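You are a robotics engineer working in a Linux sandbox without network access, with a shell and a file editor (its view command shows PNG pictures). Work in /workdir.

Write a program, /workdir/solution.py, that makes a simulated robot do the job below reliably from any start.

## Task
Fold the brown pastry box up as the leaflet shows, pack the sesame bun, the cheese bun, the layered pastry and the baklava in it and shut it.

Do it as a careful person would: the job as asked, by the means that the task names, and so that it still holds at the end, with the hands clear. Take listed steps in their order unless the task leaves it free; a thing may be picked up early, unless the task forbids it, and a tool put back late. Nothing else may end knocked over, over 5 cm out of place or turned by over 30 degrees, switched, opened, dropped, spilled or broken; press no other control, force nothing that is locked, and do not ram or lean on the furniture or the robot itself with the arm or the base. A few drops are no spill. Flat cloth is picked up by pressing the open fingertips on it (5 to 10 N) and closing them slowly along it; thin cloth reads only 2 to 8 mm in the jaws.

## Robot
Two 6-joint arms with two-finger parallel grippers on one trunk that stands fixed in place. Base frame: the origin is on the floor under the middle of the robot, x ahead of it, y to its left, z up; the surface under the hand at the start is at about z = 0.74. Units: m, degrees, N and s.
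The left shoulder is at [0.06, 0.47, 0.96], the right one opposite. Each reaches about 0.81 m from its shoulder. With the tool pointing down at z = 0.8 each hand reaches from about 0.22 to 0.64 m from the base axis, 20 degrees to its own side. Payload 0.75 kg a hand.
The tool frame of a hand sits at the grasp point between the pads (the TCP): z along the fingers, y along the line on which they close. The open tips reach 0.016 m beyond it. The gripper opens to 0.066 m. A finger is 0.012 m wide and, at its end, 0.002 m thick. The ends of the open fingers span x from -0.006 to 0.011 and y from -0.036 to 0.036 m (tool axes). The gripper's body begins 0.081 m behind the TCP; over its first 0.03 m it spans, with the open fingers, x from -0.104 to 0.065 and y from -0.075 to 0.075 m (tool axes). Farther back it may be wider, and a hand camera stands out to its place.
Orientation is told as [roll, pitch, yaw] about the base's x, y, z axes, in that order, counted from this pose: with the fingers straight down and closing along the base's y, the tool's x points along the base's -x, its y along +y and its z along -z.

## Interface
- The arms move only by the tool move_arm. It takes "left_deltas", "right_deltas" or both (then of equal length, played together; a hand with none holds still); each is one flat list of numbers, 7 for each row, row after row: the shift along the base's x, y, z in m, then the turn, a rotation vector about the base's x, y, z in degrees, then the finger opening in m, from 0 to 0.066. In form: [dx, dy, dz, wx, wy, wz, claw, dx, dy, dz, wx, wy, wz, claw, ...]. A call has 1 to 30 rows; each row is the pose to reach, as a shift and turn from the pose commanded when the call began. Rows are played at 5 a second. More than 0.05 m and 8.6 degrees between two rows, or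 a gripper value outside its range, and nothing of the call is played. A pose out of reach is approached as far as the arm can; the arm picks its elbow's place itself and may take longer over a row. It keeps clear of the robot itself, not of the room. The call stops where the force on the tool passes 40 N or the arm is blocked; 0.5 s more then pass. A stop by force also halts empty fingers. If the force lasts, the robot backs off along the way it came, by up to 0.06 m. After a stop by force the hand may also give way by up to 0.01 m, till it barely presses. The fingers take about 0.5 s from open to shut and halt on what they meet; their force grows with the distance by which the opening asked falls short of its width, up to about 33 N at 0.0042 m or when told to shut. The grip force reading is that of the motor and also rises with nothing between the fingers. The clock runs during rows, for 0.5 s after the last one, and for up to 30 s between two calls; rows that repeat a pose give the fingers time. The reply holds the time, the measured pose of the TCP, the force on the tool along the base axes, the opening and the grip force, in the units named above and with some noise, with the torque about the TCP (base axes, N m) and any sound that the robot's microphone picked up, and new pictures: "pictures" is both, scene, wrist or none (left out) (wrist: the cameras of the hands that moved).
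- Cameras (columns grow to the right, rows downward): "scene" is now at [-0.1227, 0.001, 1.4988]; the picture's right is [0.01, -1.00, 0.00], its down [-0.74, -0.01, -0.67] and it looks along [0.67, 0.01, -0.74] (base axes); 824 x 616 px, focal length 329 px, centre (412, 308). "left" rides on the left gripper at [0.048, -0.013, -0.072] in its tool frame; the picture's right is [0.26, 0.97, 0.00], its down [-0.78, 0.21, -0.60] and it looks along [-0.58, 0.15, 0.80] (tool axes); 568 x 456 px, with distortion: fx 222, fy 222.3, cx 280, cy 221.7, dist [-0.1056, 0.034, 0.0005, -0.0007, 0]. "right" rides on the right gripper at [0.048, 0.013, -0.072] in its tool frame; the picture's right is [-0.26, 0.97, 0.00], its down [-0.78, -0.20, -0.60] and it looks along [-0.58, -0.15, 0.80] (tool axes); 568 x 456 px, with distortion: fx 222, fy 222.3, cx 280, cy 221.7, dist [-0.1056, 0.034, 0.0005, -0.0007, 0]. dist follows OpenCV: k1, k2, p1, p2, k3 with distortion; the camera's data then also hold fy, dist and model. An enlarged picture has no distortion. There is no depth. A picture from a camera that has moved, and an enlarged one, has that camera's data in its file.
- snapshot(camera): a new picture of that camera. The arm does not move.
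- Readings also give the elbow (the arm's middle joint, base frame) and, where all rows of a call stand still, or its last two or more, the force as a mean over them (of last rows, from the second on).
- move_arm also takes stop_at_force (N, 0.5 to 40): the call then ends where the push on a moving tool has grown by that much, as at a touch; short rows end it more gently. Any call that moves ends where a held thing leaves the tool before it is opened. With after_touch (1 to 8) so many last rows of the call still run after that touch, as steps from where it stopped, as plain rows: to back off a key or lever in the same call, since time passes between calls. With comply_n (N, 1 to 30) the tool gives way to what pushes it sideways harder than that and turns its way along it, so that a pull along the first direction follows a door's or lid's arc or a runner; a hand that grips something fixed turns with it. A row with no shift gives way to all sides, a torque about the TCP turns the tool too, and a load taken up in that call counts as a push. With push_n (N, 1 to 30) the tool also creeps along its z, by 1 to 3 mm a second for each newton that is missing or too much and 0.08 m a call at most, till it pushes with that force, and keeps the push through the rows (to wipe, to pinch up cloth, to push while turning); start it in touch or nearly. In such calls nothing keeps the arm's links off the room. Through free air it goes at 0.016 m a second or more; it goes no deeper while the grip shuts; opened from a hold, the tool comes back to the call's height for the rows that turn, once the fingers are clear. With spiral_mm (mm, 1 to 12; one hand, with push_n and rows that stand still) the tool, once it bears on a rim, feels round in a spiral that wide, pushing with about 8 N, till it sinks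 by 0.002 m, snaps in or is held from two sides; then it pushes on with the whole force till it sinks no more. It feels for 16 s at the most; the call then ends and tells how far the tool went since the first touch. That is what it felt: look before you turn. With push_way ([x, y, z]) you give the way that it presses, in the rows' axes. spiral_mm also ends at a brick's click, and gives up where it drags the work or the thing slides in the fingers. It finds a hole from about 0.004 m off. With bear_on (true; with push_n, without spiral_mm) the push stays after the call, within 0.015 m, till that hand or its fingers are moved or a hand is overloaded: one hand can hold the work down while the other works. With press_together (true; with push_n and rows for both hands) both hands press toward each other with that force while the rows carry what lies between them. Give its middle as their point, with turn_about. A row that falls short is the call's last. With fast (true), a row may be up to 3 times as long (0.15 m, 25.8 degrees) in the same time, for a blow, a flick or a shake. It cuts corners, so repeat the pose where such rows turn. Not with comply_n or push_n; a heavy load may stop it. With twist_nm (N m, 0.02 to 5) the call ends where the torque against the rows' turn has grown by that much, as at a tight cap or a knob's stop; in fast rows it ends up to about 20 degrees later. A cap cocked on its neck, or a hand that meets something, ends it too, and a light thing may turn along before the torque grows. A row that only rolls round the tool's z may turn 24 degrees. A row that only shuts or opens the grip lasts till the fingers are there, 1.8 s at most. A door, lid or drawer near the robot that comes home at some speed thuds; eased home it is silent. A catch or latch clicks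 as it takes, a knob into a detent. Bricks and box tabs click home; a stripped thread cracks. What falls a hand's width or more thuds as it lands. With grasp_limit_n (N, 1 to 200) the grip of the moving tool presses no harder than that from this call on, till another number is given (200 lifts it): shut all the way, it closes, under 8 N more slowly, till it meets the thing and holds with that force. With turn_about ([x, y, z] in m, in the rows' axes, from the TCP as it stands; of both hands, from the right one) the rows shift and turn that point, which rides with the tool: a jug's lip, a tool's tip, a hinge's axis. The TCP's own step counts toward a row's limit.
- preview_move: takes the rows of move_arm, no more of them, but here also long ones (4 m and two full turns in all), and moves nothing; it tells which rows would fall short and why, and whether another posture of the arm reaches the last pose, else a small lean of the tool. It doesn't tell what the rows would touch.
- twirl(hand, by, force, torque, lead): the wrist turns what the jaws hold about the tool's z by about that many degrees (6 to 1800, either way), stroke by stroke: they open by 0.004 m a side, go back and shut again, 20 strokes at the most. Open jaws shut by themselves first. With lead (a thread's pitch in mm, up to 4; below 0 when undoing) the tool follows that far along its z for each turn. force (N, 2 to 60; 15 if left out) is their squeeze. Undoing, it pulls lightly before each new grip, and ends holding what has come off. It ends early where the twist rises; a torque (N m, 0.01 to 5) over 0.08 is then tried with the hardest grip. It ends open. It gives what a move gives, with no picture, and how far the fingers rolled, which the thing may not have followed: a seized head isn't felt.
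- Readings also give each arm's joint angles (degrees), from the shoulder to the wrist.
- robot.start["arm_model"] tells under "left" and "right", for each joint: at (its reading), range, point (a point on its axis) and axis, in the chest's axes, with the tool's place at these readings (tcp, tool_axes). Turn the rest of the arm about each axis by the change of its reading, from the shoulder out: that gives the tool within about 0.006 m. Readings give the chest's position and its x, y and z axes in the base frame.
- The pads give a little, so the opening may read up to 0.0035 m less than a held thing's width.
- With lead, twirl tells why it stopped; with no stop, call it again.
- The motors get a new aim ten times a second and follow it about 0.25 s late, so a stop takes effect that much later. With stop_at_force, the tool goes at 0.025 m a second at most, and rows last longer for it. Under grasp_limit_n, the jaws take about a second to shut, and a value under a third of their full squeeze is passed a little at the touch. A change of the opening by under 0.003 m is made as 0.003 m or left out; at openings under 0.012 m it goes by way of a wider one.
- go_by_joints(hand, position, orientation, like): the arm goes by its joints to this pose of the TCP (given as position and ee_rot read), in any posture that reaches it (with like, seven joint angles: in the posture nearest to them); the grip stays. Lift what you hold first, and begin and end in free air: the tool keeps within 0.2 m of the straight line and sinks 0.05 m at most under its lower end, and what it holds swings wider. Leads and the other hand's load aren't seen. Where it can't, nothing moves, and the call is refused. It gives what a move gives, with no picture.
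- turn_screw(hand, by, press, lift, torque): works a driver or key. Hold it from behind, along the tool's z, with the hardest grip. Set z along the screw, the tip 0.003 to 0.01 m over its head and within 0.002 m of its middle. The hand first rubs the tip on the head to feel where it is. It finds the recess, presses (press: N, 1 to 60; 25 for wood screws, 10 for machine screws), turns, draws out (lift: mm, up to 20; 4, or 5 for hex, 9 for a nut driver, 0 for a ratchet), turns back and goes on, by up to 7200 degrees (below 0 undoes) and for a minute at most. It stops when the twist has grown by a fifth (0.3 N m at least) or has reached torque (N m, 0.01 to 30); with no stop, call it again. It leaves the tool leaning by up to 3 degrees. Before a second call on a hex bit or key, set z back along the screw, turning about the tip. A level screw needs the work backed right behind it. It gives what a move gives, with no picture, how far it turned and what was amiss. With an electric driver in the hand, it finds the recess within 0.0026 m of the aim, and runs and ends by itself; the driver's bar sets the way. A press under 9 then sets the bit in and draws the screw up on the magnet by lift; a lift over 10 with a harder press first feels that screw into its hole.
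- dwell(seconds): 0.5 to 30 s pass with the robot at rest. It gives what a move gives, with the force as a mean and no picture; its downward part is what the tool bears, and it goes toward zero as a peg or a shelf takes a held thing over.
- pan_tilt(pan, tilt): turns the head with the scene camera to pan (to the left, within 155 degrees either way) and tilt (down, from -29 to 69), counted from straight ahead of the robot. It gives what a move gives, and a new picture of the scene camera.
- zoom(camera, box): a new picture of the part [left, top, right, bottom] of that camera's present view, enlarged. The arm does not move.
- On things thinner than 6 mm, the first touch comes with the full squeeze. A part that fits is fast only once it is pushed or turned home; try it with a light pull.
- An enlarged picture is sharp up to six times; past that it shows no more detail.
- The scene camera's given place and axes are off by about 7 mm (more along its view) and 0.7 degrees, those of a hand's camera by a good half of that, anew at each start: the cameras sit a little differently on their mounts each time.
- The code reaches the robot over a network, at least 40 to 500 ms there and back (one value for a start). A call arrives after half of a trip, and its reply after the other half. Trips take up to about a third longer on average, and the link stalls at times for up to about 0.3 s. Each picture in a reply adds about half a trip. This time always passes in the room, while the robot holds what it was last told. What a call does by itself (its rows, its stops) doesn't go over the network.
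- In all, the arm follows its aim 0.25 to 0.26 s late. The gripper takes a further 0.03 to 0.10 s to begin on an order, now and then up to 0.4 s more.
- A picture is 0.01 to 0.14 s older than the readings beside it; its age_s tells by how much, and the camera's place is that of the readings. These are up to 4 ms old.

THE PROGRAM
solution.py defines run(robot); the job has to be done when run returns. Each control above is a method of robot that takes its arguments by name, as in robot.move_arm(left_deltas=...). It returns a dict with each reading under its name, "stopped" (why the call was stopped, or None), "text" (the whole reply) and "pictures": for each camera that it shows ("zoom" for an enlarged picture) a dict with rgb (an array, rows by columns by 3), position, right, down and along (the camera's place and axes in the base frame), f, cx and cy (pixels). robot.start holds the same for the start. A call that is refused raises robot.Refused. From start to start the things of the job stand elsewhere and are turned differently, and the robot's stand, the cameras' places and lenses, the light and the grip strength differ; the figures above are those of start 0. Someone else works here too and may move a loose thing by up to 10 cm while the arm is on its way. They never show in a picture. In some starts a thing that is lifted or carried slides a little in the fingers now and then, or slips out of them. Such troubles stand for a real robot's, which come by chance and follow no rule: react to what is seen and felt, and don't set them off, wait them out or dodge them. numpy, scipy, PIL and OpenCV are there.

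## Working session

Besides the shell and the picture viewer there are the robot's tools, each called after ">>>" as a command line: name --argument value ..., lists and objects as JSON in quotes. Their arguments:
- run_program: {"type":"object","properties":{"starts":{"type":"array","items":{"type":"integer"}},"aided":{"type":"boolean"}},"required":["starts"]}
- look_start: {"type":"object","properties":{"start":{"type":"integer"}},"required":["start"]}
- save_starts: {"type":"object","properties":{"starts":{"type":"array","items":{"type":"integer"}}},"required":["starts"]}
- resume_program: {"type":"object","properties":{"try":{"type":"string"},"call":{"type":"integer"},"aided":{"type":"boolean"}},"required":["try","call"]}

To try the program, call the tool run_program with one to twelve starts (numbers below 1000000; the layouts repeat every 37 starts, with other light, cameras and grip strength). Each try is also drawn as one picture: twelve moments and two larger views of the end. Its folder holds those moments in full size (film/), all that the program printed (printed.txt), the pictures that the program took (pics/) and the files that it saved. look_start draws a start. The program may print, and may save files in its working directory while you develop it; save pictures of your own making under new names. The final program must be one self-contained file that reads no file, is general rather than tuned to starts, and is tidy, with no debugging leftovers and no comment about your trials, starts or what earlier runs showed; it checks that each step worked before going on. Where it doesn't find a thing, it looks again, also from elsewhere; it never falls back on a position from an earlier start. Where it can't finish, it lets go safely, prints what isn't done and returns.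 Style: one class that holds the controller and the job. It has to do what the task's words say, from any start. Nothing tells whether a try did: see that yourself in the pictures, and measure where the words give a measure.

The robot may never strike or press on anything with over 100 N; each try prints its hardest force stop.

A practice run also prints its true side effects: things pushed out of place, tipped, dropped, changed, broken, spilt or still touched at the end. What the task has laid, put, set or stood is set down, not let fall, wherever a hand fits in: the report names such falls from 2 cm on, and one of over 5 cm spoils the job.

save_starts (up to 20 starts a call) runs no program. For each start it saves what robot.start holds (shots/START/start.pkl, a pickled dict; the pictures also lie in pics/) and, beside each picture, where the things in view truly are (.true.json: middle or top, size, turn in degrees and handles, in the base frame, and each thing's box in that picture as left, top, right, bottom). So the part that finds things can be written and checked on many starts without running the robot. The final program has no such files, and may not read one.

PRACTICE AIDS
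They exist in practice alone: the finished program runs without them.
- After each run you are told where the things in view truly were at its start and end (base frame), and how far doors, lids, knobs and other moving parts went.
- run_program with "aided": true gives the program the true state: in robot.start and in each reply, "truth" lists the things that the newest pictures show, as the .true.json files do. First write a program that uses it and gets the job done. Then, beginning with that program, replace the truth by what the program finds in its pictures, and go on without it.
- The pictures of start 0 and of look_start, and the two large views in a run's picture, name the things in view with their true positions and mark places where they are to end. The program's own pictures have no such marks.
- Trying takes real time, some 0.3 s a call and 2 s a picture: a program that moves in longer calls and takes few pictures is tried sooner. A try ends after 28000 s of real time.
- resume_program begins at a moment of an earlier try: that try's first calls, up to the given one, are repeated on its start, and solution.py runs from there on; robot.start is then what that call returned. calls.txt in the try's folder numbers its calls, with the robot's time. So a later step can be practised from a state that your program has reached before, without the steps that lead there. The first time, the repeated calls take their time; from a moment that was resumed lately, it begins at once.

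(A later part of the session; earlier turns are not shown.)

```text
truly, at the end (base frame, m): brown pastry box middle [0.357, 0.105, 0.741], turned 0.0 degrees; brown pastry box inside top [0.357, 0.107, 0.743], turned 0.0 degrees; pastry pan middle [0.329, -0.363, 0.744], turned 71.0 degrees; red napkin middle [0.579, 0.575, 0.761], its own corners [[0.563, 0.575, 0.751], [0.668, 0.58, 0.741], [0.531, 0.512, 0.752], [0.474, 0.561, 0.741]], 18% lying open; brown pastry box back wall middle [0.357, 0.198, 0.768], turned to 87.5 degrees (shut 90.0, open 0.0); brown pastry box left back ear middle [0.3, 0.194, 0.768], turned to 89.5 degrees (shut 90.0, open 0.0); brown pastry box right back ear middle [0.414, 0.194, 0.768], turned to 89.5 degrees (shut 90.0, open 0.0)
truly, parts that move: brown pastry box left side turns from 90 (shut) to 0 (open) degrees: -0 at the start, -0 to 161 on the way, 89.6 at the end; brown pastry box front wall turns from 90 (shut) to 0 (open) degrees: -0 at the start, -1.6 to 90.4 on the way, 89.5 at the end; brown pastry box left front ear turns from 90 (shut) to 0 (open) degrees: -0 at the start, -78.3 to 151.2 on the way, 89.6 at the end; brown pastry box wall top turns from 90 (shut) to 0 (open) degrees: -0 at the start, -0.1 to 95 on the way, 91 at the end; brown pastry box inner wall turns from 90 (shut) to 0 (open) degrees: -0 at the start, -0 to 109.9 on the way, 88.2 at the end; brown pastry box back wall turns from 90 (shut) to 0 (open) degrees: -0 at the start, -0 to 87.5 on the way, 87.5 at the end; brown pastry box right side turns from 90 (shut) to 0 (open) degrees: -0 at the start, -0 to 160.1 on the way, 90.1 at the end; brown pastry box left back ear turns from 90 (shut) to 0 (open) degrees: 0 at the start, -78.3 to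 154.7 on the way, 89.5 at the end
The box is folded, packed and shut.

start 30: the program ran to its end; ended at 963 s after 374 calls; force stops 0; side effects: none; picture: runs/099_start30/film.png
truly, at the start (base frame, m): brown pastry box middle [0.441, 0.142, 0.741], turned 5.0 degrees; sesame bun middle [0.381, -0.292, 0.759], turned -28.0 degrees; brown pastry box inside top [0.441, 0.144, 0.743], turned 5.0 degrees; cheese bun middle [0.502, -0.238, 0.759], turned -28.0 degrees; layered pastry middle [0.453, -0.33, 0.757], turned -28.0 degrees; baklava middle [0.429, -0.2, 0.756], turned -28.0 degrees; pastry pan middle [0.441, -0.265, 0.744], turned -28.0 degrees; brown pastry box left front ear middle [0.339, 0.015, 0.741], turned to -0.0 degrees (shut 90.0, open 0.0); brown pastry box front wall middle [0.452, 0.025, 0.741], turned to -0.0 degrees (shut 90.0, open 0.0); brown pastry box wall top middle [0.454, -0.005, 0.741], turned to -0.0 degrees (shut 90.0, open 0.0); brown pastry box left side middle [0.328, 0.132, 0.741], turned to 0.0 degrees (shut 90.0, open 0.0); brown pastry box inner wall middle [0.457, -0.034, 0.741], turned to -0.0 degrees (shut 90.0, open 0.0); brown pastry box right front ear middle [0.564, 0.035, 0.741], turned to -0.0 degrees (shut 90.0, open 0.0); brown pastry box left back ear middle [0.318, 0.249, 0.741], turned to 0.0 degrees (shut 90.0, open 0.0); brown pastry box right side middle [0.554, 0.153, 0.741], turned to 0.0 degrees (shut 90.0, open 0.0); brown pastry box back wall middle [0.431, 0.26, 0.741], turned to -0.0 degrees (shut 90.0, open 0.0)
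truly, at the end (base frame, m): brown pastry box middle [0.342, 0.104, 0.741], turned -1.0 degrees; brown pastry box inside top [0.342, 0.106, 0.743], turned -1.0 degrees; pastry pan middle [0.441, -0.265, 0.744], turned -28.0 degrees; brown pastry box left back ear middle [0.287, 0.194, 0.768], turned to 89.5 degrees (shut 90.0, open 0.0); brown pastry box back wall middle [0.344, 0.197, 0.768], turned to 87.6 degrees (shut 90.0, open 0.0); brown pastry box right back ear middle [0.401, 0.191, 0.768], turned to 89.5 degrees (shut 90.0, open 0.0)
truly, parts that move: brown pastry box left front ear turns from 90 (shut) to 0 (open) degrees: -0 at the start, -78.8 to 151.9 on the way, 89.6 at the end; brown pastry box front wall turns from 90 (shut) to 0 (open) degrees: -0 at the start, -1.4 to 90.4 on the way, 89.5 at the end; brown pastry box wall top turns from 90 (shut) to 0 (open) degrees: -0 at the start, -0.1 to 95 on the way, 94.8 at the end; brown pastry box left side turns from 90 (shut) to 0 (open) degrees: 0 at the start, 0 to 161.1 on the way, 89.9 at the end; brown pastry box inner wall turns from 90 (shut) to 0 (open) degrees: -0 at the start, -0 to 109.7 on the way, 84.4 at the end; brown pastry box right front ear turns from 90 (shut) to 0 (open) degrees: -0 at the start, -75.7 to 150.6 on the way, 89.6 at the end; brown pastry box left back ear turns from 90 (shut) to 0 (open) degrees: 0 at the start, -78.8 to 153.9 on the way, 89.5 at the end; brown pastry box right side turns from 90 (shut) to 0 (open) degrees: 0 at the start, 0 to 160.2 on the way, 89.9 at the end
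The box is folded, packed and shut.

start 31: the program ran to its end; ended at 628 s after 264 calls; force stops 0; side effects: none; picture: runs/099_start31/film.png
truly, at the start (base frame, m): brown pastry box middle [0.278, 0.052, 0.741], turned 22.0 degrees; sesame bun middle [0.366, -0.245, 0.759], turned -83.0 degrees; brown pastry box inside top [0.277, 0.053, 0.743], turned 22.0 degrees; cheese bun middle [0.478, -0.315, 0.759], turned -83.0 degrees; layered pastry middle [0.375, -0.327, 0.757], turned -83.0 degrees; baklava middle [0.469, -0.233, 0.756], turned -83.0 degrees; pastry pan middle [0.422, -0.28, 0.744], turned -83.0 degrees; brown pastry box front wall middle [0.322, -0.058, 0.741], turned to -0.0 degrees (shut 90.0, open 0.0); brown pastry box left side middle [0.173, 0.009, 0.741], turned to 0.0 degrees (shut 90.0, open 0.0); brown pastry box wall top middle [0.334, -0.086, 0.741], turned to -0.0 degrees (shut 90.0, open 0.0); brown pastry box right side middle [0.383, 0.094, 0.741], turned to -0.0 degrees (shut 90.0, open 0.0); brown pastry box left front ear middle [0.217, -0.1, 0.741], turned to -0.0 degrees (shut 90.0, open 0.0); brown pastry box inner wall middle [0.345, -0.113, 0.741], turned to -0.0 degrees (shut 90.0, open 0.0); brown pastry box back wall middle [0.234, 0.161, 0.741], turned to -0.0 degrees (shut 90.0, open 0.0); brown pastry box right front ear middle [0.427, -0.015, 0.741], turned to -0.0 degrees (shut 90.0, open 0.0); pastry box leaflet middle [0.564, 0.059, 0.873], turned -92.0 degrees
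truly, at the end (base frame, m): brown pastry box middle [0.376, 0.182, 0.741], turned -2.0 degrees; sesame bun middle [0.366, -0.245, 0.759], turned -83.0 degrees; brown pastry box inside top [0.376, 0.184, 0.743], turned -2.0 degrees; cheese bun middle [0.478, -0.315, 0.759], turned -83.0 degrees; layered pastry middle [0.375, -0.327, 0.757], turned -83.0 degrees; baklava middle [0.469, -0.233, 0.756], turned -83.0 degrees; brown pastry box left lid wing middle [0.282, 0.42, 0.747], turned to 1.3 degrees (shut 90.0, open 0.0); brown pastry box lid flap middle [0.388, 0.522, 0.749], turned to 0.1 degrees (shut 90.0, open 0.0); brown pastry box lid middle [0.385, 0.413, 0.747], turned to -2.1 degrees (shut 90.0, open 0.0); brown pastry box left back ear middle [0.269, 0.304, 0.751], turned to 0.1 degrees (shut 90.0, open 0.0); brown pastry box right lid wing middle [0.487, 0.413, 0.747], turned to 0.1 degrees (shut 90.0, open 0.0); brown pastry box back wall middle [0.381, 0.3, 0.743], turned to 3.4 degrees (shut 90.0, open 0.0); red napkin middle [0.529, 0.625, 0.761], its own corners [[0.513, 0.625, 0.751], [0.618, 0.63, 0.741], [0.481, 0.562, 0.752], [0.424, 0.611, 0.741]], 18% lying open; pastry pan middle [0.422, -0.28, 0.744], turned -83.0 degrees; brown pastry box right back ear middle [0.486, 0.289, 0.768], turned to -41.0 degrees (shut 90.0, open 0.0)
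truly, parts that move: brown pastry box front wall turns from 90 (shut) to 0 (open) degrees: -0 at the start, -0 to 3.9 on the way, 0 at the end; brown pastry box left side turns from 90 (shut) to 0 (open) degrees: 0 at the start, 0 to 48.9 on the way, 20.2 at the end; brown pastry box wall top turns from 90 (shut) to 0 (open) degrees: -0 at the start, -0.1 to -0 on the way, -0.1 at the end; brown pastry box right side turns from 90 (shut) to 0 (open) degrees: -0 at the start, -0 to 160.5 on the way, 89.4 at the end; brown pastry box left front ear turns from 90 (shut) to 0 (open) degrees: -0 at the start, -0 to 0.2 on the way, 0.1 at the end; brown pastry box inner wall turns from 90 (shut) to 0 (open) degrees: -0 at the start, -0 to 0.1 on the way, 0.1 at the end; brown pastry box back wall turns from 90 (shut) to 0 (open) degrees: -0 at the start, -0 to 19.6 on the way, 3.4 at the end; brown pastry box right front ear turns from 90 (shut) to 0 (open) degrees: -0 at the start, -76.8 to -0 on the way, -14.7 at the end
Stopped, as a side does not stay up. Not done: raising the sides, folding the ears in, building the front wall, raising the back wall, folding the wings, folding the flap, packing the pastries, shutting the lid.
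```

```bash
cd /workdir; ls runs/099_start24 runs/099_start24/pics | head -40; cat src/dev.py; cat mk2.py
```

```text
runs/099_start24:
calls.txt
film
film.png
pics
printed.txt
solution.py

runs/099_start24/pics:
000_left.json
000_left.png
000_right.json
000_right.png
000_scene.json
000_scene.png
002_scene.json
002_scene.png
003_zoom.json
003_zoom.png
004_left.json
004_left.png
006_left.json
006_left.png
007_left.json
007_left.png
009_left.json
009_left.png
010_left.json
010_left.png
012_left.json
012_left.png
015_zoom.json
015_zoom.png
016_right.json
016_right.png
018_right.json
018_right.png
019_right.json
019_right.png
021_right.json


# ======================= DEV ONLY
import pickle, base64, builtins, sys, traceback, time
np.set_printoptions(precision=1,suppress=True,linewidth=220)
def print(*a):
    with open('log.txt','a') as f: builtins.print(*a,file=f)
TN={'front wall':FRONT,'wall top':TOP,'inner wall':INNER,'back wall':BACK,'lid':LID,'lid flap':FLAP,'right side':7,'left side':8,'right lid wing':9,'left lid wing':10,'right front ear':11,'right back ear':12,'left front ear':13,'left back ear':14}
SN=['B','fw','top','in','bw','lid','flap','S+','S-','W+','W-','E+f','E+b','E-f','E-b']
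class Dev(PastryBoxJob):
    def __init__(s,robot):
        s.n=0; s.T={}; s.quiet=False
        if STATE:
            import zlib; d=pickle.loads(zlib.decompress(base64.b64decode(STATE))); s.unfinished_carries=0; s.edge=.22; s.__dict__.update(d); s.robot=robot; s.reading={**s.reading,**robot.start}
        else: super().__init__(robot)
        s.note(robot.start)
    def mark(s,name):
        d={k:v for k,v in s.__dict__.items() if k not in('robot',)}
        d['reading']={k:v for k,v in s.reading.items() if k not in('pictures','truth')}; d['head']={**s.head,'rgb':np.zeros_like(s.head['rgb'])[:,:,:3]}
        import zlib
        open('state_%s.txt'%name,'w').write('%d %s'%(s.n,base64.b64encode(zlib.compress(pickle.dumps(d))).decode())); print('=====',name,'call',s.n,'t',s.reading['t'])
    def note(s,r):
        for t in r.get('truth') or []:
            o=s.T.get(t['name'])
            if o and not t['name'].startswith('brown') and 'centre' in t and np.linalg.norm(np.array(t['centre'])-o['centre'])>.0025: print('MOVED',t['name'],'[%d..%d]'%(o['n'],s.n),(np.array(t['centre'])-o['centre'])*1e3)
            s.T[t['name'].replace('brown pastry box ','')]={**t,'n':s.n}
    def call(s,control,**kw):
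        s.n+=1; r=super().call(control,**kw); s.note(r)
        snd=[l for l in r['text'].split('\n') if 'sound' in l.lower() or 'click' in l.lower()]
        if snd: print('SOUND',snd)
        if r.get('stopped') or 'short' in r['text']: print('STOPPED',r.get('stopped'),[l for l in r['text'].split('\n') if 'short' in l])
        return r
    def move(s,paths,**kw):
        try: return super().move(paths,**kw)
        finally:
            fr=sys._getframe(1)
            if not s.quiet and s.box is not None and fr.f_code.co_name not in('park','lift','calibrate','travel'): s.show('%s:%d'%(fr.f_code.co_name,fr.f_lineno),paths)
    def show(s,tag,hs=MIRROR):
        for h in hs:
            A=s.box[:3,:3]; print(f'[{s.n}]',tag,h[0],'B',s.in_box(s.tip(h))*1000,'err',s.miss(h)@A*1000,'F',np.array(s.reading[h+'_ft_force'])@A,'g %.1f'%(s.gap(h)*1000),'q',np.round(np.degrees(s.joints(h))).astype(int))
    def truth(s,tag='',fit=None):
        b=s.T.get('brown pastry box',{}); yaw=turn_between(s.box[:3,:3],np.eye(3))[2]
        print('  >',tag,'[%d]'%s.n,'true',b.get('centre'),b.get('yaw'),'tilt',b.get('tilt'),'est-true',(s.box[:2,3]-b['centre'][:2])*1000 if b else s.box[:2,3]*1000,'%.1f'%yaw,'q %.2f'%fit.quality if fit else '',
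          ' '.join('%s=%.*f%s%s'%(SN[i],int(i in (1,2,3)),s.T[k]['now'],'' if s.T[k]['n']>=s.n-2 else '?','' if s.T[k]['now']==s.folds[i] else '/%.0f'%s.folds[i]) for k,i in TN.items() if k in s.T and (abs(s.T[k]['now'])>0.9 or abs(s.folds[i])>.9)))
    def settle(s,h):
        p=s.hands[h].sent[0]; super().settle(h); d=(s.hands[h].sent[0]-p)*1e3
        if np.linalg.norm(d)>3: print('SETTLE',h,d)
    def true_fold(s,i): return s.T[[k for k in TN if TN[k]==i][0]]['now']
    def cheat(s):
        for k,i in TN.items():
            if k in s.T: s.folds[i]=s.T[k]['now']
    def look(s,*a,**kw):
        if sys._getframe(1).f_code.co_name in('check','bring_to','take_stock'): s.area_view(vec(.42,-.2),.2)
        fit=super().look(*a,**kw); s.truth('look:'+sys._getframe(1).f_code.co_name,fit); return fit
    def peek(s,tag=''):
        v=s.box_view(); s.cheat()
        b=s.T.get('brown pastry box',{})
        fit=fit_box([v],s.box,s.folds,(0.02,0.02,1e-4,.01,.01,5),reaches=(30,20,12,8,5,3,3))
        if fit.quality>.5: s.box=flat_pose(*fit.pose[:2,3],turn_between(fit.pose[:3,:3],np.eye(3))[2])
        s.truth(tag,fit)
    def glance(s,tag=''):
        s.box_view(); s.truth(tag)
    def measure_shot(s,view,fit):
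        print('shot',view.camera,'q %.2f hits %d'%(fit.quality,fit.hits),None if view.q is None else np.round(np.degrees(view.q))); return PastryBoxJob.measure_shot(view,fit)
    def solve_calibration(s,shots):
        s.sol=None; r=super().solve_calibration(shots); s.sol=(r.cost,np.sqrt(np.diag(np.linalg.inv(r.jac.T@r.jac))),np.linalg.norm(r.fun[30:].reshape(-1,6),axis=1)); return r
    def count_pastries(s):
        f=super().count_pastries()
        print('  pastries',[(p.kind.name[:3],'%.2f'%p.match,'r%.2f'%p.redness,'l%.0f'%(p.lift*1e3),s.near(p)) for p in f]); return f
    def look_down_on(s,*a):
        p=super().look_down_on(*a); print('  down',p.kind.name,'%.2f'%p.match,'lift %.3f'%p.lift,s.near(p)); return p
    def near(s,p):
        c=[(np.linalg.norm(p.xy-t['centre'][:2]),k,t) for k,t in s.T.items() if k in('sesame bun','cheese bun','layered pastry','baklava')]
        if not c: return np.round(s.in_box(vec(*p.xy,TABLE))[:2]*1000)
        _,k,t=min(c,key=lambda x:x[0]); return '%s %s dyaw %.0f B%s'%(k[:3],(p.xy-t['centre'][:2])*1000,(p.yaw-t['yaw']+90)%180-90,s.in_box(np.array(t['centre']))*1000)
    def plan_carry(s,*a):
        r=super().plan_carry(*a); print('  carry',a[0].kind.name,a[1]*1000,'swing %.0f tip %d'%r[1:],'tool',r[0][:,2]*100); return r
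    def bring_to(s,goal,*a):
        print('  bring_to',goal*(1000,1000,1),'from',place_of(s.box)*(1000,1000,1)); super().bring_to(goal,*a)
    def calibrate(s):
        super().calibrate(); print('cal cost %.1f'%s.sol[0],s.sol[2])
        for h in MIRROR: print(h,np.degrees(s.joint_offset[h]),s.mount[h]*[1e3,1e3,1e3,1,1,1])
        print('scene',s.mount[SCENE]*[1e3,1e3,1e3,1,1,1]); s.truth('cal'); print('edge %.3f'%s.edge)
def run(robot):
    b=Dev(robot)
    try: experiment(b)
    except Exception: print(traceback.format_exc())
def close_up(b,hand,pt,half,name):
    v=b.hand_view(hand); c=np.clip(project(v,pt[None])[0],half+1,np.array([567,455])-half)
    r=b.call('zoom',camera=hand,box=[int(c[0]-half),int(c[1]-half*.8),int(c[0]+half),int(c[1]+half*.8)])
    cv2.imwrite(name,(255*(r['pictures']['zoom']['rgb'][::-1,::-1,2::-1]/255)**.5).astype(np.uint8))
import sys,glob
# mk2.py EXP [RUN STAGE]
parts=sorted(glob.glob('src/[a-z]_*.py'))+['src/dev.py','ex/%s.py'%sys.argv[1]]; st='None'
if len(sys.argv)>2:
    d='runs/'+sys.argv[2]; n,b=open('%s/state_%s.txt'%(d,sys.argv[3])).read().split(); st=repr(b); print('resume',d,'call',n)
open('solution.py','w').write(''.join(open(p).read() for p in parts)+'STATE=%s\n'%st)
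```

View /workdir/runs/099_start31/film.png

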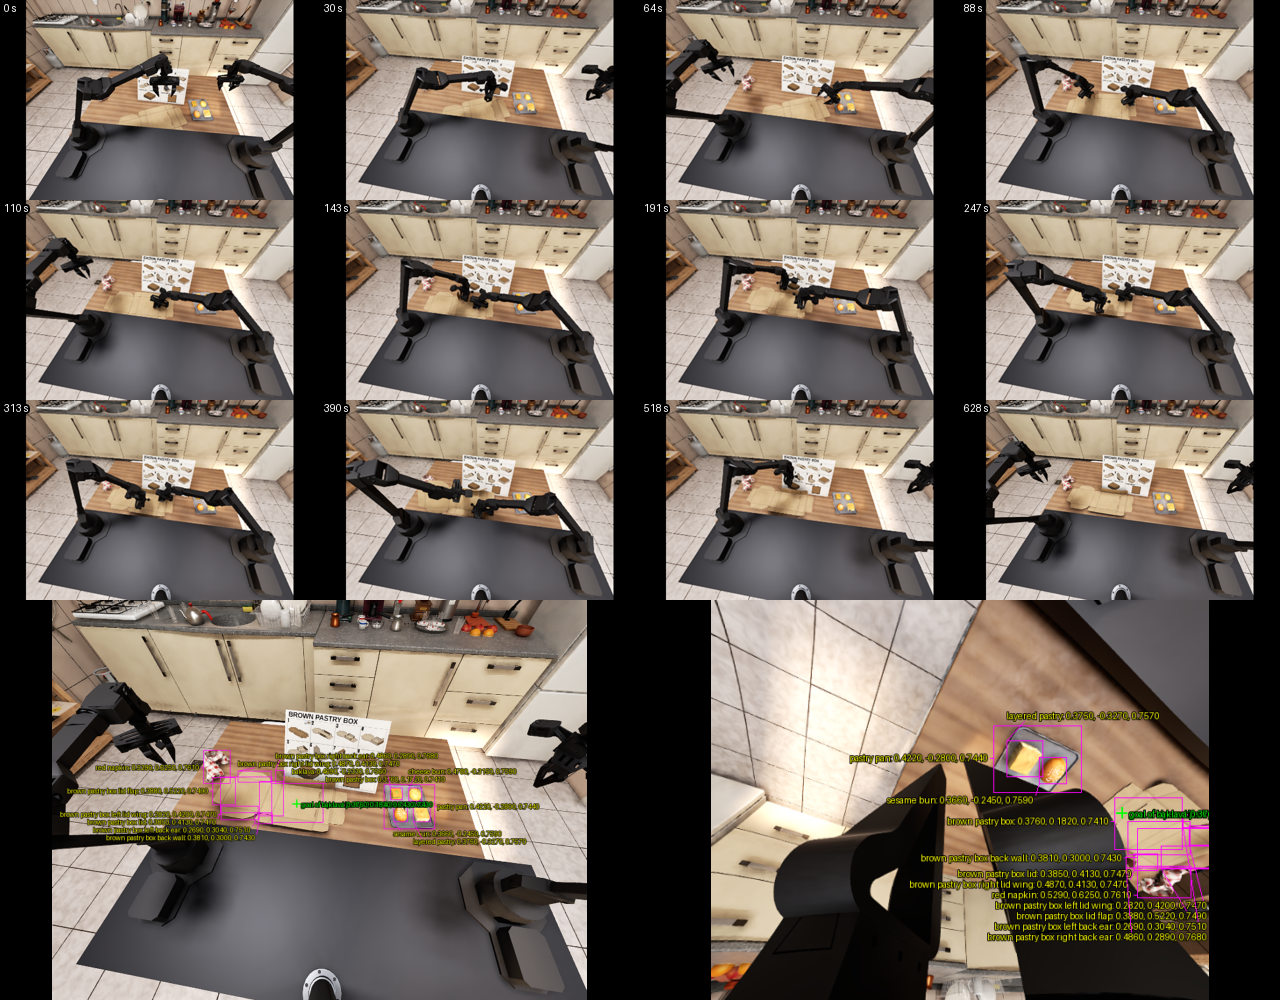

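```bash
cd /workdir && cat ex/full.py; cat sm.py; python3 mk2.py full; cat runs/099_start31/calls.txt | cut -c1-150 | sed -n 100,180p
```

```text
def experiment(b):
    steps=b.steps()
    for i in range(getattr(b,'k',0),len(steps)):
        b.k=i; b.mark('s%d'%i)
        try: steps[i][1]()
        except Setback as e:
            print('FAILED',steps[i][0],e); b.let_go(); b.glance('end'); return
    b.k=len(steps); b.mark('end'); b.glance('end'); print('DONE t',b.reading['t'])
import sys,glob,re
for d in sorted(glob.glob('runs/%s_*'%sys.argv[1])):
    try: L=open(d+'/log.txt').read().split('\n')
    except Exception: print(d,'no log'); continue
    out=[]; checks=0
    for l in L:
        m=re.match(r'===== (\w+) call (\d+) t ([\d.]+)',l)
        if m: out.append('(%d) %s@%s'%(checks,m[1],m[2])); checks=0
        elif 'look:check' in l: checks+=1
        elif l.startswith('Starting over'): out.append('\n    !'+l[18:110]+'\n   ')
        elif l.startswith(('FAILED','DONE','Traceback')): out.append('\n  '+l[:150])
        elif l.startswith('SOUND'): out.append(l[15:-2])
    print(d[5:],' '.join(out))
    e=[l for l in L if '> end' in l]
    if e: print('  ',re.sub(r'/-?\d+','',re.sub(' +',' ',e[-1]))[:230])
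100 234.1 s zoom
101 235.6 s move_arm
102 237.3 s move_arm
103 237.5 s zoom
104 242.4 s move_arm
105 243.7 s move_arm
106 244.6 s move_arm
107 247.2 s move_arm
108 251.1 s move_arm
109 256.0 s move_arm
110 257.9 s move_arm
111 259.8 s move_arm
112 265.9 s move_arm
113 266.1 s zoom
114 271.9 s move_arm
115 272.1 s zoom
116 273.5 s move_arm
117 276.0 s move_arm
118 278.2 s move_arm
119 279.9 s move_arm
120 281.2 s move_arm
121 285.1 s move_arm
122 285.2 s zoom
123 291.2 s move_arm
124 291.4 s zoom
125 292.9 s move_arm
126 294.6 s move_arm
127 294.8 s zoom
128 299.6 s move_arm
129 300.8 s move_arm
130 301.7 s move_arm
131 304.4 s move_arm
132 308.3 s move_arm
133 313.2 s move_arm
134 315.0 s move_arm
135 316.9 s move_arm
136 323.0 s move_arm
137 323.2 s zoom
138 329.0 s move_arm
139 329.1 s zoom
140 330.5 s move_arm
141 333.2 s move_arm
142 335.5 s move_arm
143 337.1 s move_arm
144 338.4 s move_arm
145 342.3 s move_arm
146 342.5 s zoom
147 346.5 s move_arm
148 346.6 s zoom
149 348.0 s move_arm
150 350.9 s move_arm
151 353.2 s move_arm
152 354.8 s move_arm
153 356.1 s move_arm
154 360.0 s move_arm
155 360.2 s zoom
156 367.2 s move_arm
157 368.1 s move_arm
158 368.3 s zoom
159 369.6 s move_arm
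160 372.1 s move_arm
161 378.8 s move_arm
162 380.1 s move_arm
163 380.3 s zoom
164 381.8 s move_arm
165 383.5 s move_arm
166 390.2 s move_arm
167 392.3 s move_arm
168 393.9 s move_arm
169 395.6 s move_arm
170 397.3 s move_arm
171 398.6 s move_arm
172 405.3 s move_arm
173 406.1 s move_arm
174 407.2 s move_arm
175 413.9 s move_arm
176 415.0 s move_arm
177 415.2 s zoom
178 422.6 s move_arm
179 422.8 s zoom
180 424.3 s move_arm
```

>>> run_program --starts '[24,27,28,31]' --aided true

```text
start 24: the program ran to its end; ended at 1069 s after 441 calls; force stops 0; side effects: none; picture: runs/100_start24/film.png
truly, at the start (base frame, m): brown pastry box middle [0.403, -0.021, 0.741], turned 15.0 degrees; sesame bun middle [0.332, -0.276, 0.759], turned -139.0 degrees; brown pastry box inside top [0.402, -0.019, 0.743], turned 15.0 degrees; cheese bun middle [0.338, -0.408, 0.759], turned -139.0 degrees; layered pastry middle [0.27, -0.329, 0.757], turned -139.0 degrees; baklava middle [0.4, -0.355, 0.756], turned -139.0 degrees; brown pastry box left side middle [0.293, -0.049, 0.741], turned to 0.0 degrees (shut 90.0, open 0.0); brown pastry box left back ear middle [0.264, 0.065, 0.741], turned to 0.0 degrees (shut 90.0, open 0.0); brown pastry box back wall middle [0.373, 0.094, 0.741], turned to -0.0 degrees (shut 90.0, open 0.0); pastry pan middle [0.335, -0.342, 0.744], turned -139.0 degrees; brown pastry box left front ear middle [0.323, -0.163, 0.741], turned to -0.0 degrees (shut 90.0, open 0.0); brown pastry box front wall middle [0.432, -0.135, 0.741], turned to -0.0 degrees (shut 90.0, open 0.0); brown pastry box left lid wing middle [0.244, 0.181, 0.741], turned to 0.0 degrees (shut 90.0, open 0.0); brown pastry box wall top middle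 [0.44, -0.164, 0.741], turned to -0.0 degrees (shut 90.0, open 0.0); brown pastry box lid middle [0.344, 0.203, 0.741], turned to 0.0 degrees (shut 90.0, open 0.0); brown pastry box right side middle [0.512, 0.008, 0.741], turned to 0.0 degrees (shut 90.0, open 0.0)
truly, at the end (base frame, m): brown pastry box middle [0.35, 0.106, 0.742], turned 0.0 degrees; brown pastry box inside top [0.35, 0.108, 0.743], turned 0.0 degrees; pastry pan middle [0.341, -0.34, 0.744], turned -141.0 degrees; red napkin middle [0.579, 0.575, 0.761], its own corners [[0.563, 0.575, 0.751], [0.668, 0.58, 0.741], [0.531, 0.512, 0.752], [0.474, 0.561, 0.741]], 18% lying open; brown pastry box left back ear middle [0.293, 0.194, 0.768], turned to 89.5 degrees (shut 90.0, open 0.0); brown pastry box back wall middle [0.35, 0.199, 0.768], turned to 87.5 degrees (shut 90.0, open 0.0); brown pastry box right back ear middle [0.407, 0.195, 0.768], turned to 89.5 degrees (shut 90.0, open 0.0)
truly, parts that move: brown pastry box left side turns from 90 (shut) to 0 (open) degrees: 0 at the start, 0 to 160.6 on the way, 89.9 at the end; brown pastry box left back ear turns from 90 (shut) to 0 (open) degrees: 0 at the start, -77 to 156 on the way, 89.5 at the end; brown pastry box back wall turns from 90 (shut) to 0 (open) degrees: -0 at the start, -0 to 87.5 on the way, 87.5 at the end; brown pastry box left front ear turns from 90 (shut) to 0 (open) degrees: -0 at the start, -77.1 to 151 on the way, 89.6 at the end; brown pastry box front wall turns from 90 (shut) to 0 (open) degrees: -0 at the start, -2.9 to 90.4 on the way, 89.5 at the end; brown pastry box left lid wing turns from 90 (shut) to 0 (open) degrees: 0 at the start, 0 to 159.1 on the way, 89.6 at the end; brown pastry box wall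 top turns from 90 (shut) to 0 (open) degrees: -0 at the start, -0.1 to 95.1 on the way, 94.9 at the end; brown pastry box lid turns from 90 (shut) to 0 (open) degrees: 0 at the start, -2.1 to 92.1 on the way, 91.7 at the end

start 27: the program ran to its end; ended at 1040 s after 419 calls; force stops 0; side effects: none; picture: runs/100_start27/film.png
truly, at the start (base frame, m): brown pastry box middle [0.296, 0.02, 0.741], turned -11.0 degrees; sesame bun middle [0.405, -0.283, 0.759], turned -102.0 degrees; brown pastry box inside top [0.297, 0.022, 0.743], turned -11.0 degrees; cheese bun middle [0.49, -0.384, 0.759], turned -102.0 degrees; layered pastry middle [0.388, -0.363, 0.757], turned -102.0 degrees; baklava middle [0.506, -0.304, 0.756], turned -102.0 degrees; brown pastry box front wall middle [0.274, -0.096, 0.741], turned to -0.0 degrees (shut 90.0, open 0.0); brown pastry box left side middle [0.185, 0.042, 0.741], turned to -0.0 degrees (shut 90.0, open 0.0); brown pastry box wall top middle [0.268, -0.125, 0.741], turned to -0.0 degrees (shut 90.0, open 0.0); brown pastry box right side middle [0.408, -0.001, 0.741], turned to 0.0 degrees (shut 90.0, open 0.0); brown pastry box right front ear middle [0.385, -0.117, 0.741], turned to -0.0 degrees (shut 90.0, open 0.0); brown pastry box inner wall middle [0.263, -0.154, 0.741], turned to -0.0 degrees (shut 90.0, open 0.0); brown pastry box back wall middle [0.319, 0.136, 0.741], turned to -0.0 degrees (shut 90.0, open 0.0); brown pastry box left back ear middle [0.208, 0.157, 0.741], turned to 0.0 degrees (shut 90.0, open 0.0); brown pastry box right back ear middle [0.43, 0.114, 0.741], turned to 0.0 degrees (shut 90.0, open 0.0); pastry pan middle [0.447, -0.333, 0.744], turned -102.0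 degrees
truly, at the end (base frame, m): brown pastry box middle [0.349, 0.116, 0.741], turned -1.0 degrees; brown pastry box inside top [0.349, 0.118, 0.743], turned -1.0 degrees; layered pastry middle [0.388, -0.363, 0.757], turned -102.0 degrees; pastry pan middle [0.447, -0.333, 0.744], turned -102.0 degrees; red napkin middle [0.579, 0.575, 0.761], its own corners [[0.563, 0.575, 0.751], [0.668, 0.58, 0.741], [0.531, 0.512, 0.752], [0.474, 0.561, 0.741]], 18% lying open; brown pastry box left back ear middle [0.293, 0.206, 0.768], turned to 89.5 degrees (shut 90.0, open 0.0); brown pastry box back wall middle [0.351, 0.209, 0.768], turned to 87.6 degrees (shut 90.0, open 0.0); brown pastry box right back ear middle [0.408, 0.204, 0.768], turned to 89.5 degrees (shut 90.0, open 0.0)
truly, parts that move: brown pastry box front wall turns from 90 (shut) to 0 (open) degrees: -0 at the start, -2.7 to 90.4 on the way, 89.5 at the end; brown pastry box left side turns from 90 (shut) to 0 (open) degrees: -0 at the start, -0 to 160.9 on the way, 89.9 at the end; brown pastry box wall top turns from 90 (shut) to 0 (open) degrees: -0 at the start, -0.1 to 94.9 on the way, 94.6 at the end; brown pastry box right side turns from 90 (shut) to 0 (open) degrees: 0 at the start, 0 to 160.2 on the way, 89.8 at the end; brown pastry box right front ear turns from 90 (shut) to 0 (open) degrees: -0 at the start, -75.7 to 149.2 on the way, 89.6 at the end; brown pastry box inner wall turns from 90 (shut) to 0 (open) degrees: -0 at the start, -0 to 109.6 on the way, 84.6 at the end; brown pastry box back wall turns from 90 (shut) to 0 (open) degrees: -0 at the start, -0.2 to 87.6 on the way, 87.6 at the end; brown pastry box left back ear turns from 90 (shut) to 0 (open) degrees: 0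 at the start, -77.9 to 156.2 on the way, 89.5 at the end

start 28: the program ran to its end; ended at 1139 s after 433 calls; force stops 0; side effects: none; picture: runs/100_start28/film.png
truly, at the start (base frame, m): brown pastry box middle [0.267, 0.039, 0.741], turned -17.0 degrees; sesame bun middle [0.468, -0.407, 0.759], turned 89.0 degrees; brown pastry box inside top [0.267, 0.041, 0.743], turned -17.0 degrees; cheese bun middle [0.365, -0.324, 0.759], turned 89.0 degrees; layered pastry middle [0.469, -0.325, 0.757], turned 89.0 degrees; baklava middle [0.364, -0.406, 0.756], turned 89.0 degrees; brown pastry box front wall middle [0.231, -0.074, 0.741], turned to -0.0 degrees (shut 90.0, open 0.0); brown pastry box right side middle [0.375, 0.005, 0.741], turned to 0.0 degrees (shut 90.0, open 0.0); brown pastry box right front ear middle [0.339, -0.107, 0.741], turned to -0.0 degrees (shut 90.0, open 0.0); brown pastry box wall top middle [0.222, -0.102, 0.741], turned to -0.0 degrees (shut 90.0, open 0.0); brown pastry box inner wall middle [0.214, -0.13, 0.741], turned to -0.0 degrees (shut 90.0, open 0.0); brown pastry box left side middle [0.159, 0.073, 0.741], turned to 0.0 degrees (shut 90.0, open 0.0); brown pastry box back wall middle [0.302, 0.152, 0.741], turned to -0.0 degrees (shut 90.0, open 0.0); brown pastry box right back ear middle [0.409, 0.118, 0.741], turned to 0.0 degrees (shut 90.0, open 0.0); brown pastry box left back ear middle [0.194, 0.185, 0.741], turned to 0.0 degrees (shut 90.0, open 0.0); pastry pan middle [0.417, -0.366, 0.744], turned 89.0 degrees
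truly, at the end (base frame, m): brown pastry box middle [0.355, 0.111, 0.741], turned 1.0 degrees; brown pastry box inside top [0.355, 0.112, 0.743], turned 1.0 degrees; pastry pan middle [0.417, -0.366, 0.744], turned 89.0 degrees; red napkin middle [0.529, 0.576, 0.76], its own corners [[0.513, 0.575, 0.751], [0.618, 0.58, 0.741], [0.483, 0.513, 0.751], [0.424, 0.561, 0.741]], 18% lying open; brown pastry box back wall middle [0.354, 0.203, 0.768], turned to 87.6 degrees (shut 90.0, open 0.0); brown pastry box left back ear middle [0.297, 0.199, 0.768], turned to 89.5 degrees (shut 90.0, open 0.0); brown pastry box right back ear middle [0.411, 0.2, 0.768], turned to 89.5 degrees (shut 90.0, open 0.0)
truly, parts that move: brown pastry box front wall turns from 90 (shut) to 0 (open) degrees: -0 at the start, -2.8 to 90.4 on the way, 89.5 at the end; brown pastry box right side turns from 90 (shut) to 0 (open) degrees: 0 at the start, 0 to 160.2 on the way, 89.8 at the end; brown pastry box right front ear turns from 90 (shut) to 0 (open) degrees: -0 at the start, -75.7 to 154.3 on the way, 89.6 at the end; brown pastry box wall top turns from 90 (shut) to 0 (open) degrees: -0 at the start, -0.1 to 95 on the way, 94.8 at the end; brown pastry box inner wall turns from 90 (shut) to 0 (open) degrees: -0 at the start, -0 to 110.1 on the way, 84.4 at the end; brown pastry box left side turns from 90 (shut) to 0 (open) degrees: 0 at the start, 0 to 160 on the way, 90.1 at the end; brown pastry box back wall turns from 90 (shut) to 0 (open) degrees: -0 at the start, -0.1 to 87.6 on the way, 87.6 at the end; brown pastry box right back ear turns from 90 (shut) to 0 (open) degrees: 0 at the start, -75.6 to 155.2 on the way, 89.5 at the end

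start 31: the program ran to its end; ended at 637 s after 283 calls; force stops 0; side effects: none; picture: runs/100_start31/film.png
truly, at the start (base frame, m): brown pastry box middle [0.278, 0.052, 0.741], turned 22.0 degrees; sesame bun middle [0.366, -0.245, 0.759], turned -83.0 degrees; brown pastry box inside top [0.277, 0.053, 0.743], turned 22.0 degrees; cheese bun middle [0.478, -0.315, 0.759], turned -83.0 degrees; layered pastry middle [0.375, -0.327, 0.757], turned -83.0 degrees; baklava middle [0.469, -0.233, 0.756], turned -83.0 degrees; pastry pan middle [0.422, -0.28, 0.744], turned -83.0 degrees; brown pastry box front wall middle [0.322, -0.058, 0.741], turned to -0.0 degrees (shut 90.0, open 0.0); brown pastry box left side middle [0.173, 0.009, 0.741], turned to 0.0 degrees (shut 90.0, open 0.0); brown pastry box wall top middle [0.334, -0.086, 0.741], turned to -0.0 degrees (shut 90.0, open 0.0); brown pastry box right side middle [0.383, 0.094, 0.741], turned to -0.0 degrees (shut 90.0, open 0.0); brown pastry box left front ear middle [0.217, -0.1, 0.741], turned to -0.0 degrees (shut 90.0, open 0.0); brown pastry box inner wall middle [0.345, -0.113, 0.741], turned to -0.0 degrees (shut 90.0, open 0.0); brown pastry box back wall middle [0.234, 0.161, 0.741], turned to -0.0 degrees (shut 90.0, open 0.0); brown pastry box right front ear middle [0.427, -0.015, 0.741], turned to -0.0 degrees (shut 90.0, open 0.0); pastry box leaflet middle [0.564, 0.059, 0.873], turned -92.0 degrees
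truly, at the end (base frame, m): brown pastry box middle [0.376, 0.183, 0.742], turned -2.0 degrees; sesame bun middle [0.366, -0.245, 0.759], turned -83.0 degrees; brown pastry box inside top [0.376, 0.184, 0.743], turned -2.0 degrees; cheese bun middle [0.478, -0.315, 0.759], turned -83.0 degrees; layered pastry middle [0.375, -0.327, 0.757], turned -83.0 degrees; baklava middle [0.469, -0.233, 0.756], turned -83.0 degrees; brown pastry box left lid wing middle [0.281, 0.421, 0.747], turned to 1.2 degrees (shut 90.0, open 0.0); brown pastry box lid flap middle [0.387, 0.522, 0.748], turned to 0.2 degrees (shut 90.0, open 0.0); brown pastry box lid middle [0.383, 0.414, 0.746], turned to -2.2 degrees (shut 90.0, open 0.0); brown pastry box left back ear middle [0.268, 0.304, 0.75], turned to 0.1 degrees (shut 90.0, open 0.0); brown pastry box right lid wing middle [0.486, 0.414, 0.746], turned to 0.1 degrees (shut 90.0, open 0.0); brown pastry box back wall middle [0.38, 0.301, 0.743], turned to 3.3 degrees (shut 90.0, open 0.0); red napkin middle [0.529, 0.625, 0.761], its own corners [[0.513, 0.625, 0.751], [0.618, 0.63, 0.741], [0.481, 0.562, 0.752], [0.424, 0.611, 0.741]], 18% lying open; pastry pan middle [0.422, -0.28, 0.744], turned -83.0 degrees; brown pastry box right back ear middle [0.486, 0.29, 0.768], turned to -41.0 degrees (shut 90.0, open 0.0)
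truly, parts that move: brown pastry box front wall turns from 90 (shut) to 0 (open) degrees: -0 at the start, -0 to 4 on the way, 0 at the end; brown pastry box left side turns from 90 (shut) to 0 (open) degrees: 0 at the start, 0 to 48.6 on the way, 19.6 at the end; brown pastry box wall top turns from 90 (shut) to 0 (open) degrees: -0 at the start, -0.1 to -0 on the way, -0 at the end; brown pastry box right side turns from 90 (shut) to 0 (open) degrees: -0 at the start, -0 to 160.5 on the way, 89.3 at the end; brown pastry box left front ear turns from 90 (shut) to 0 (open) degrees: -0 at the start, -0 to 0.3 on the way, 0.1 at the end; brown pastry box inner wall turns from 90 (shut) to 0 (open) degrees: -0 at the start, -0 to 0.1 on the way, 0 at the end; brown pastry box back wall turns from 90 (shut) to 0 (open) degrees: -0 at the start, -0 to 19.6 on the way, 3.3 at the end; brown pastry box right front ear turns from 90 (shut) to 0 (open) degrees: -0 at the start, -76.7 to -0 on the way, -15.3 at the end
```

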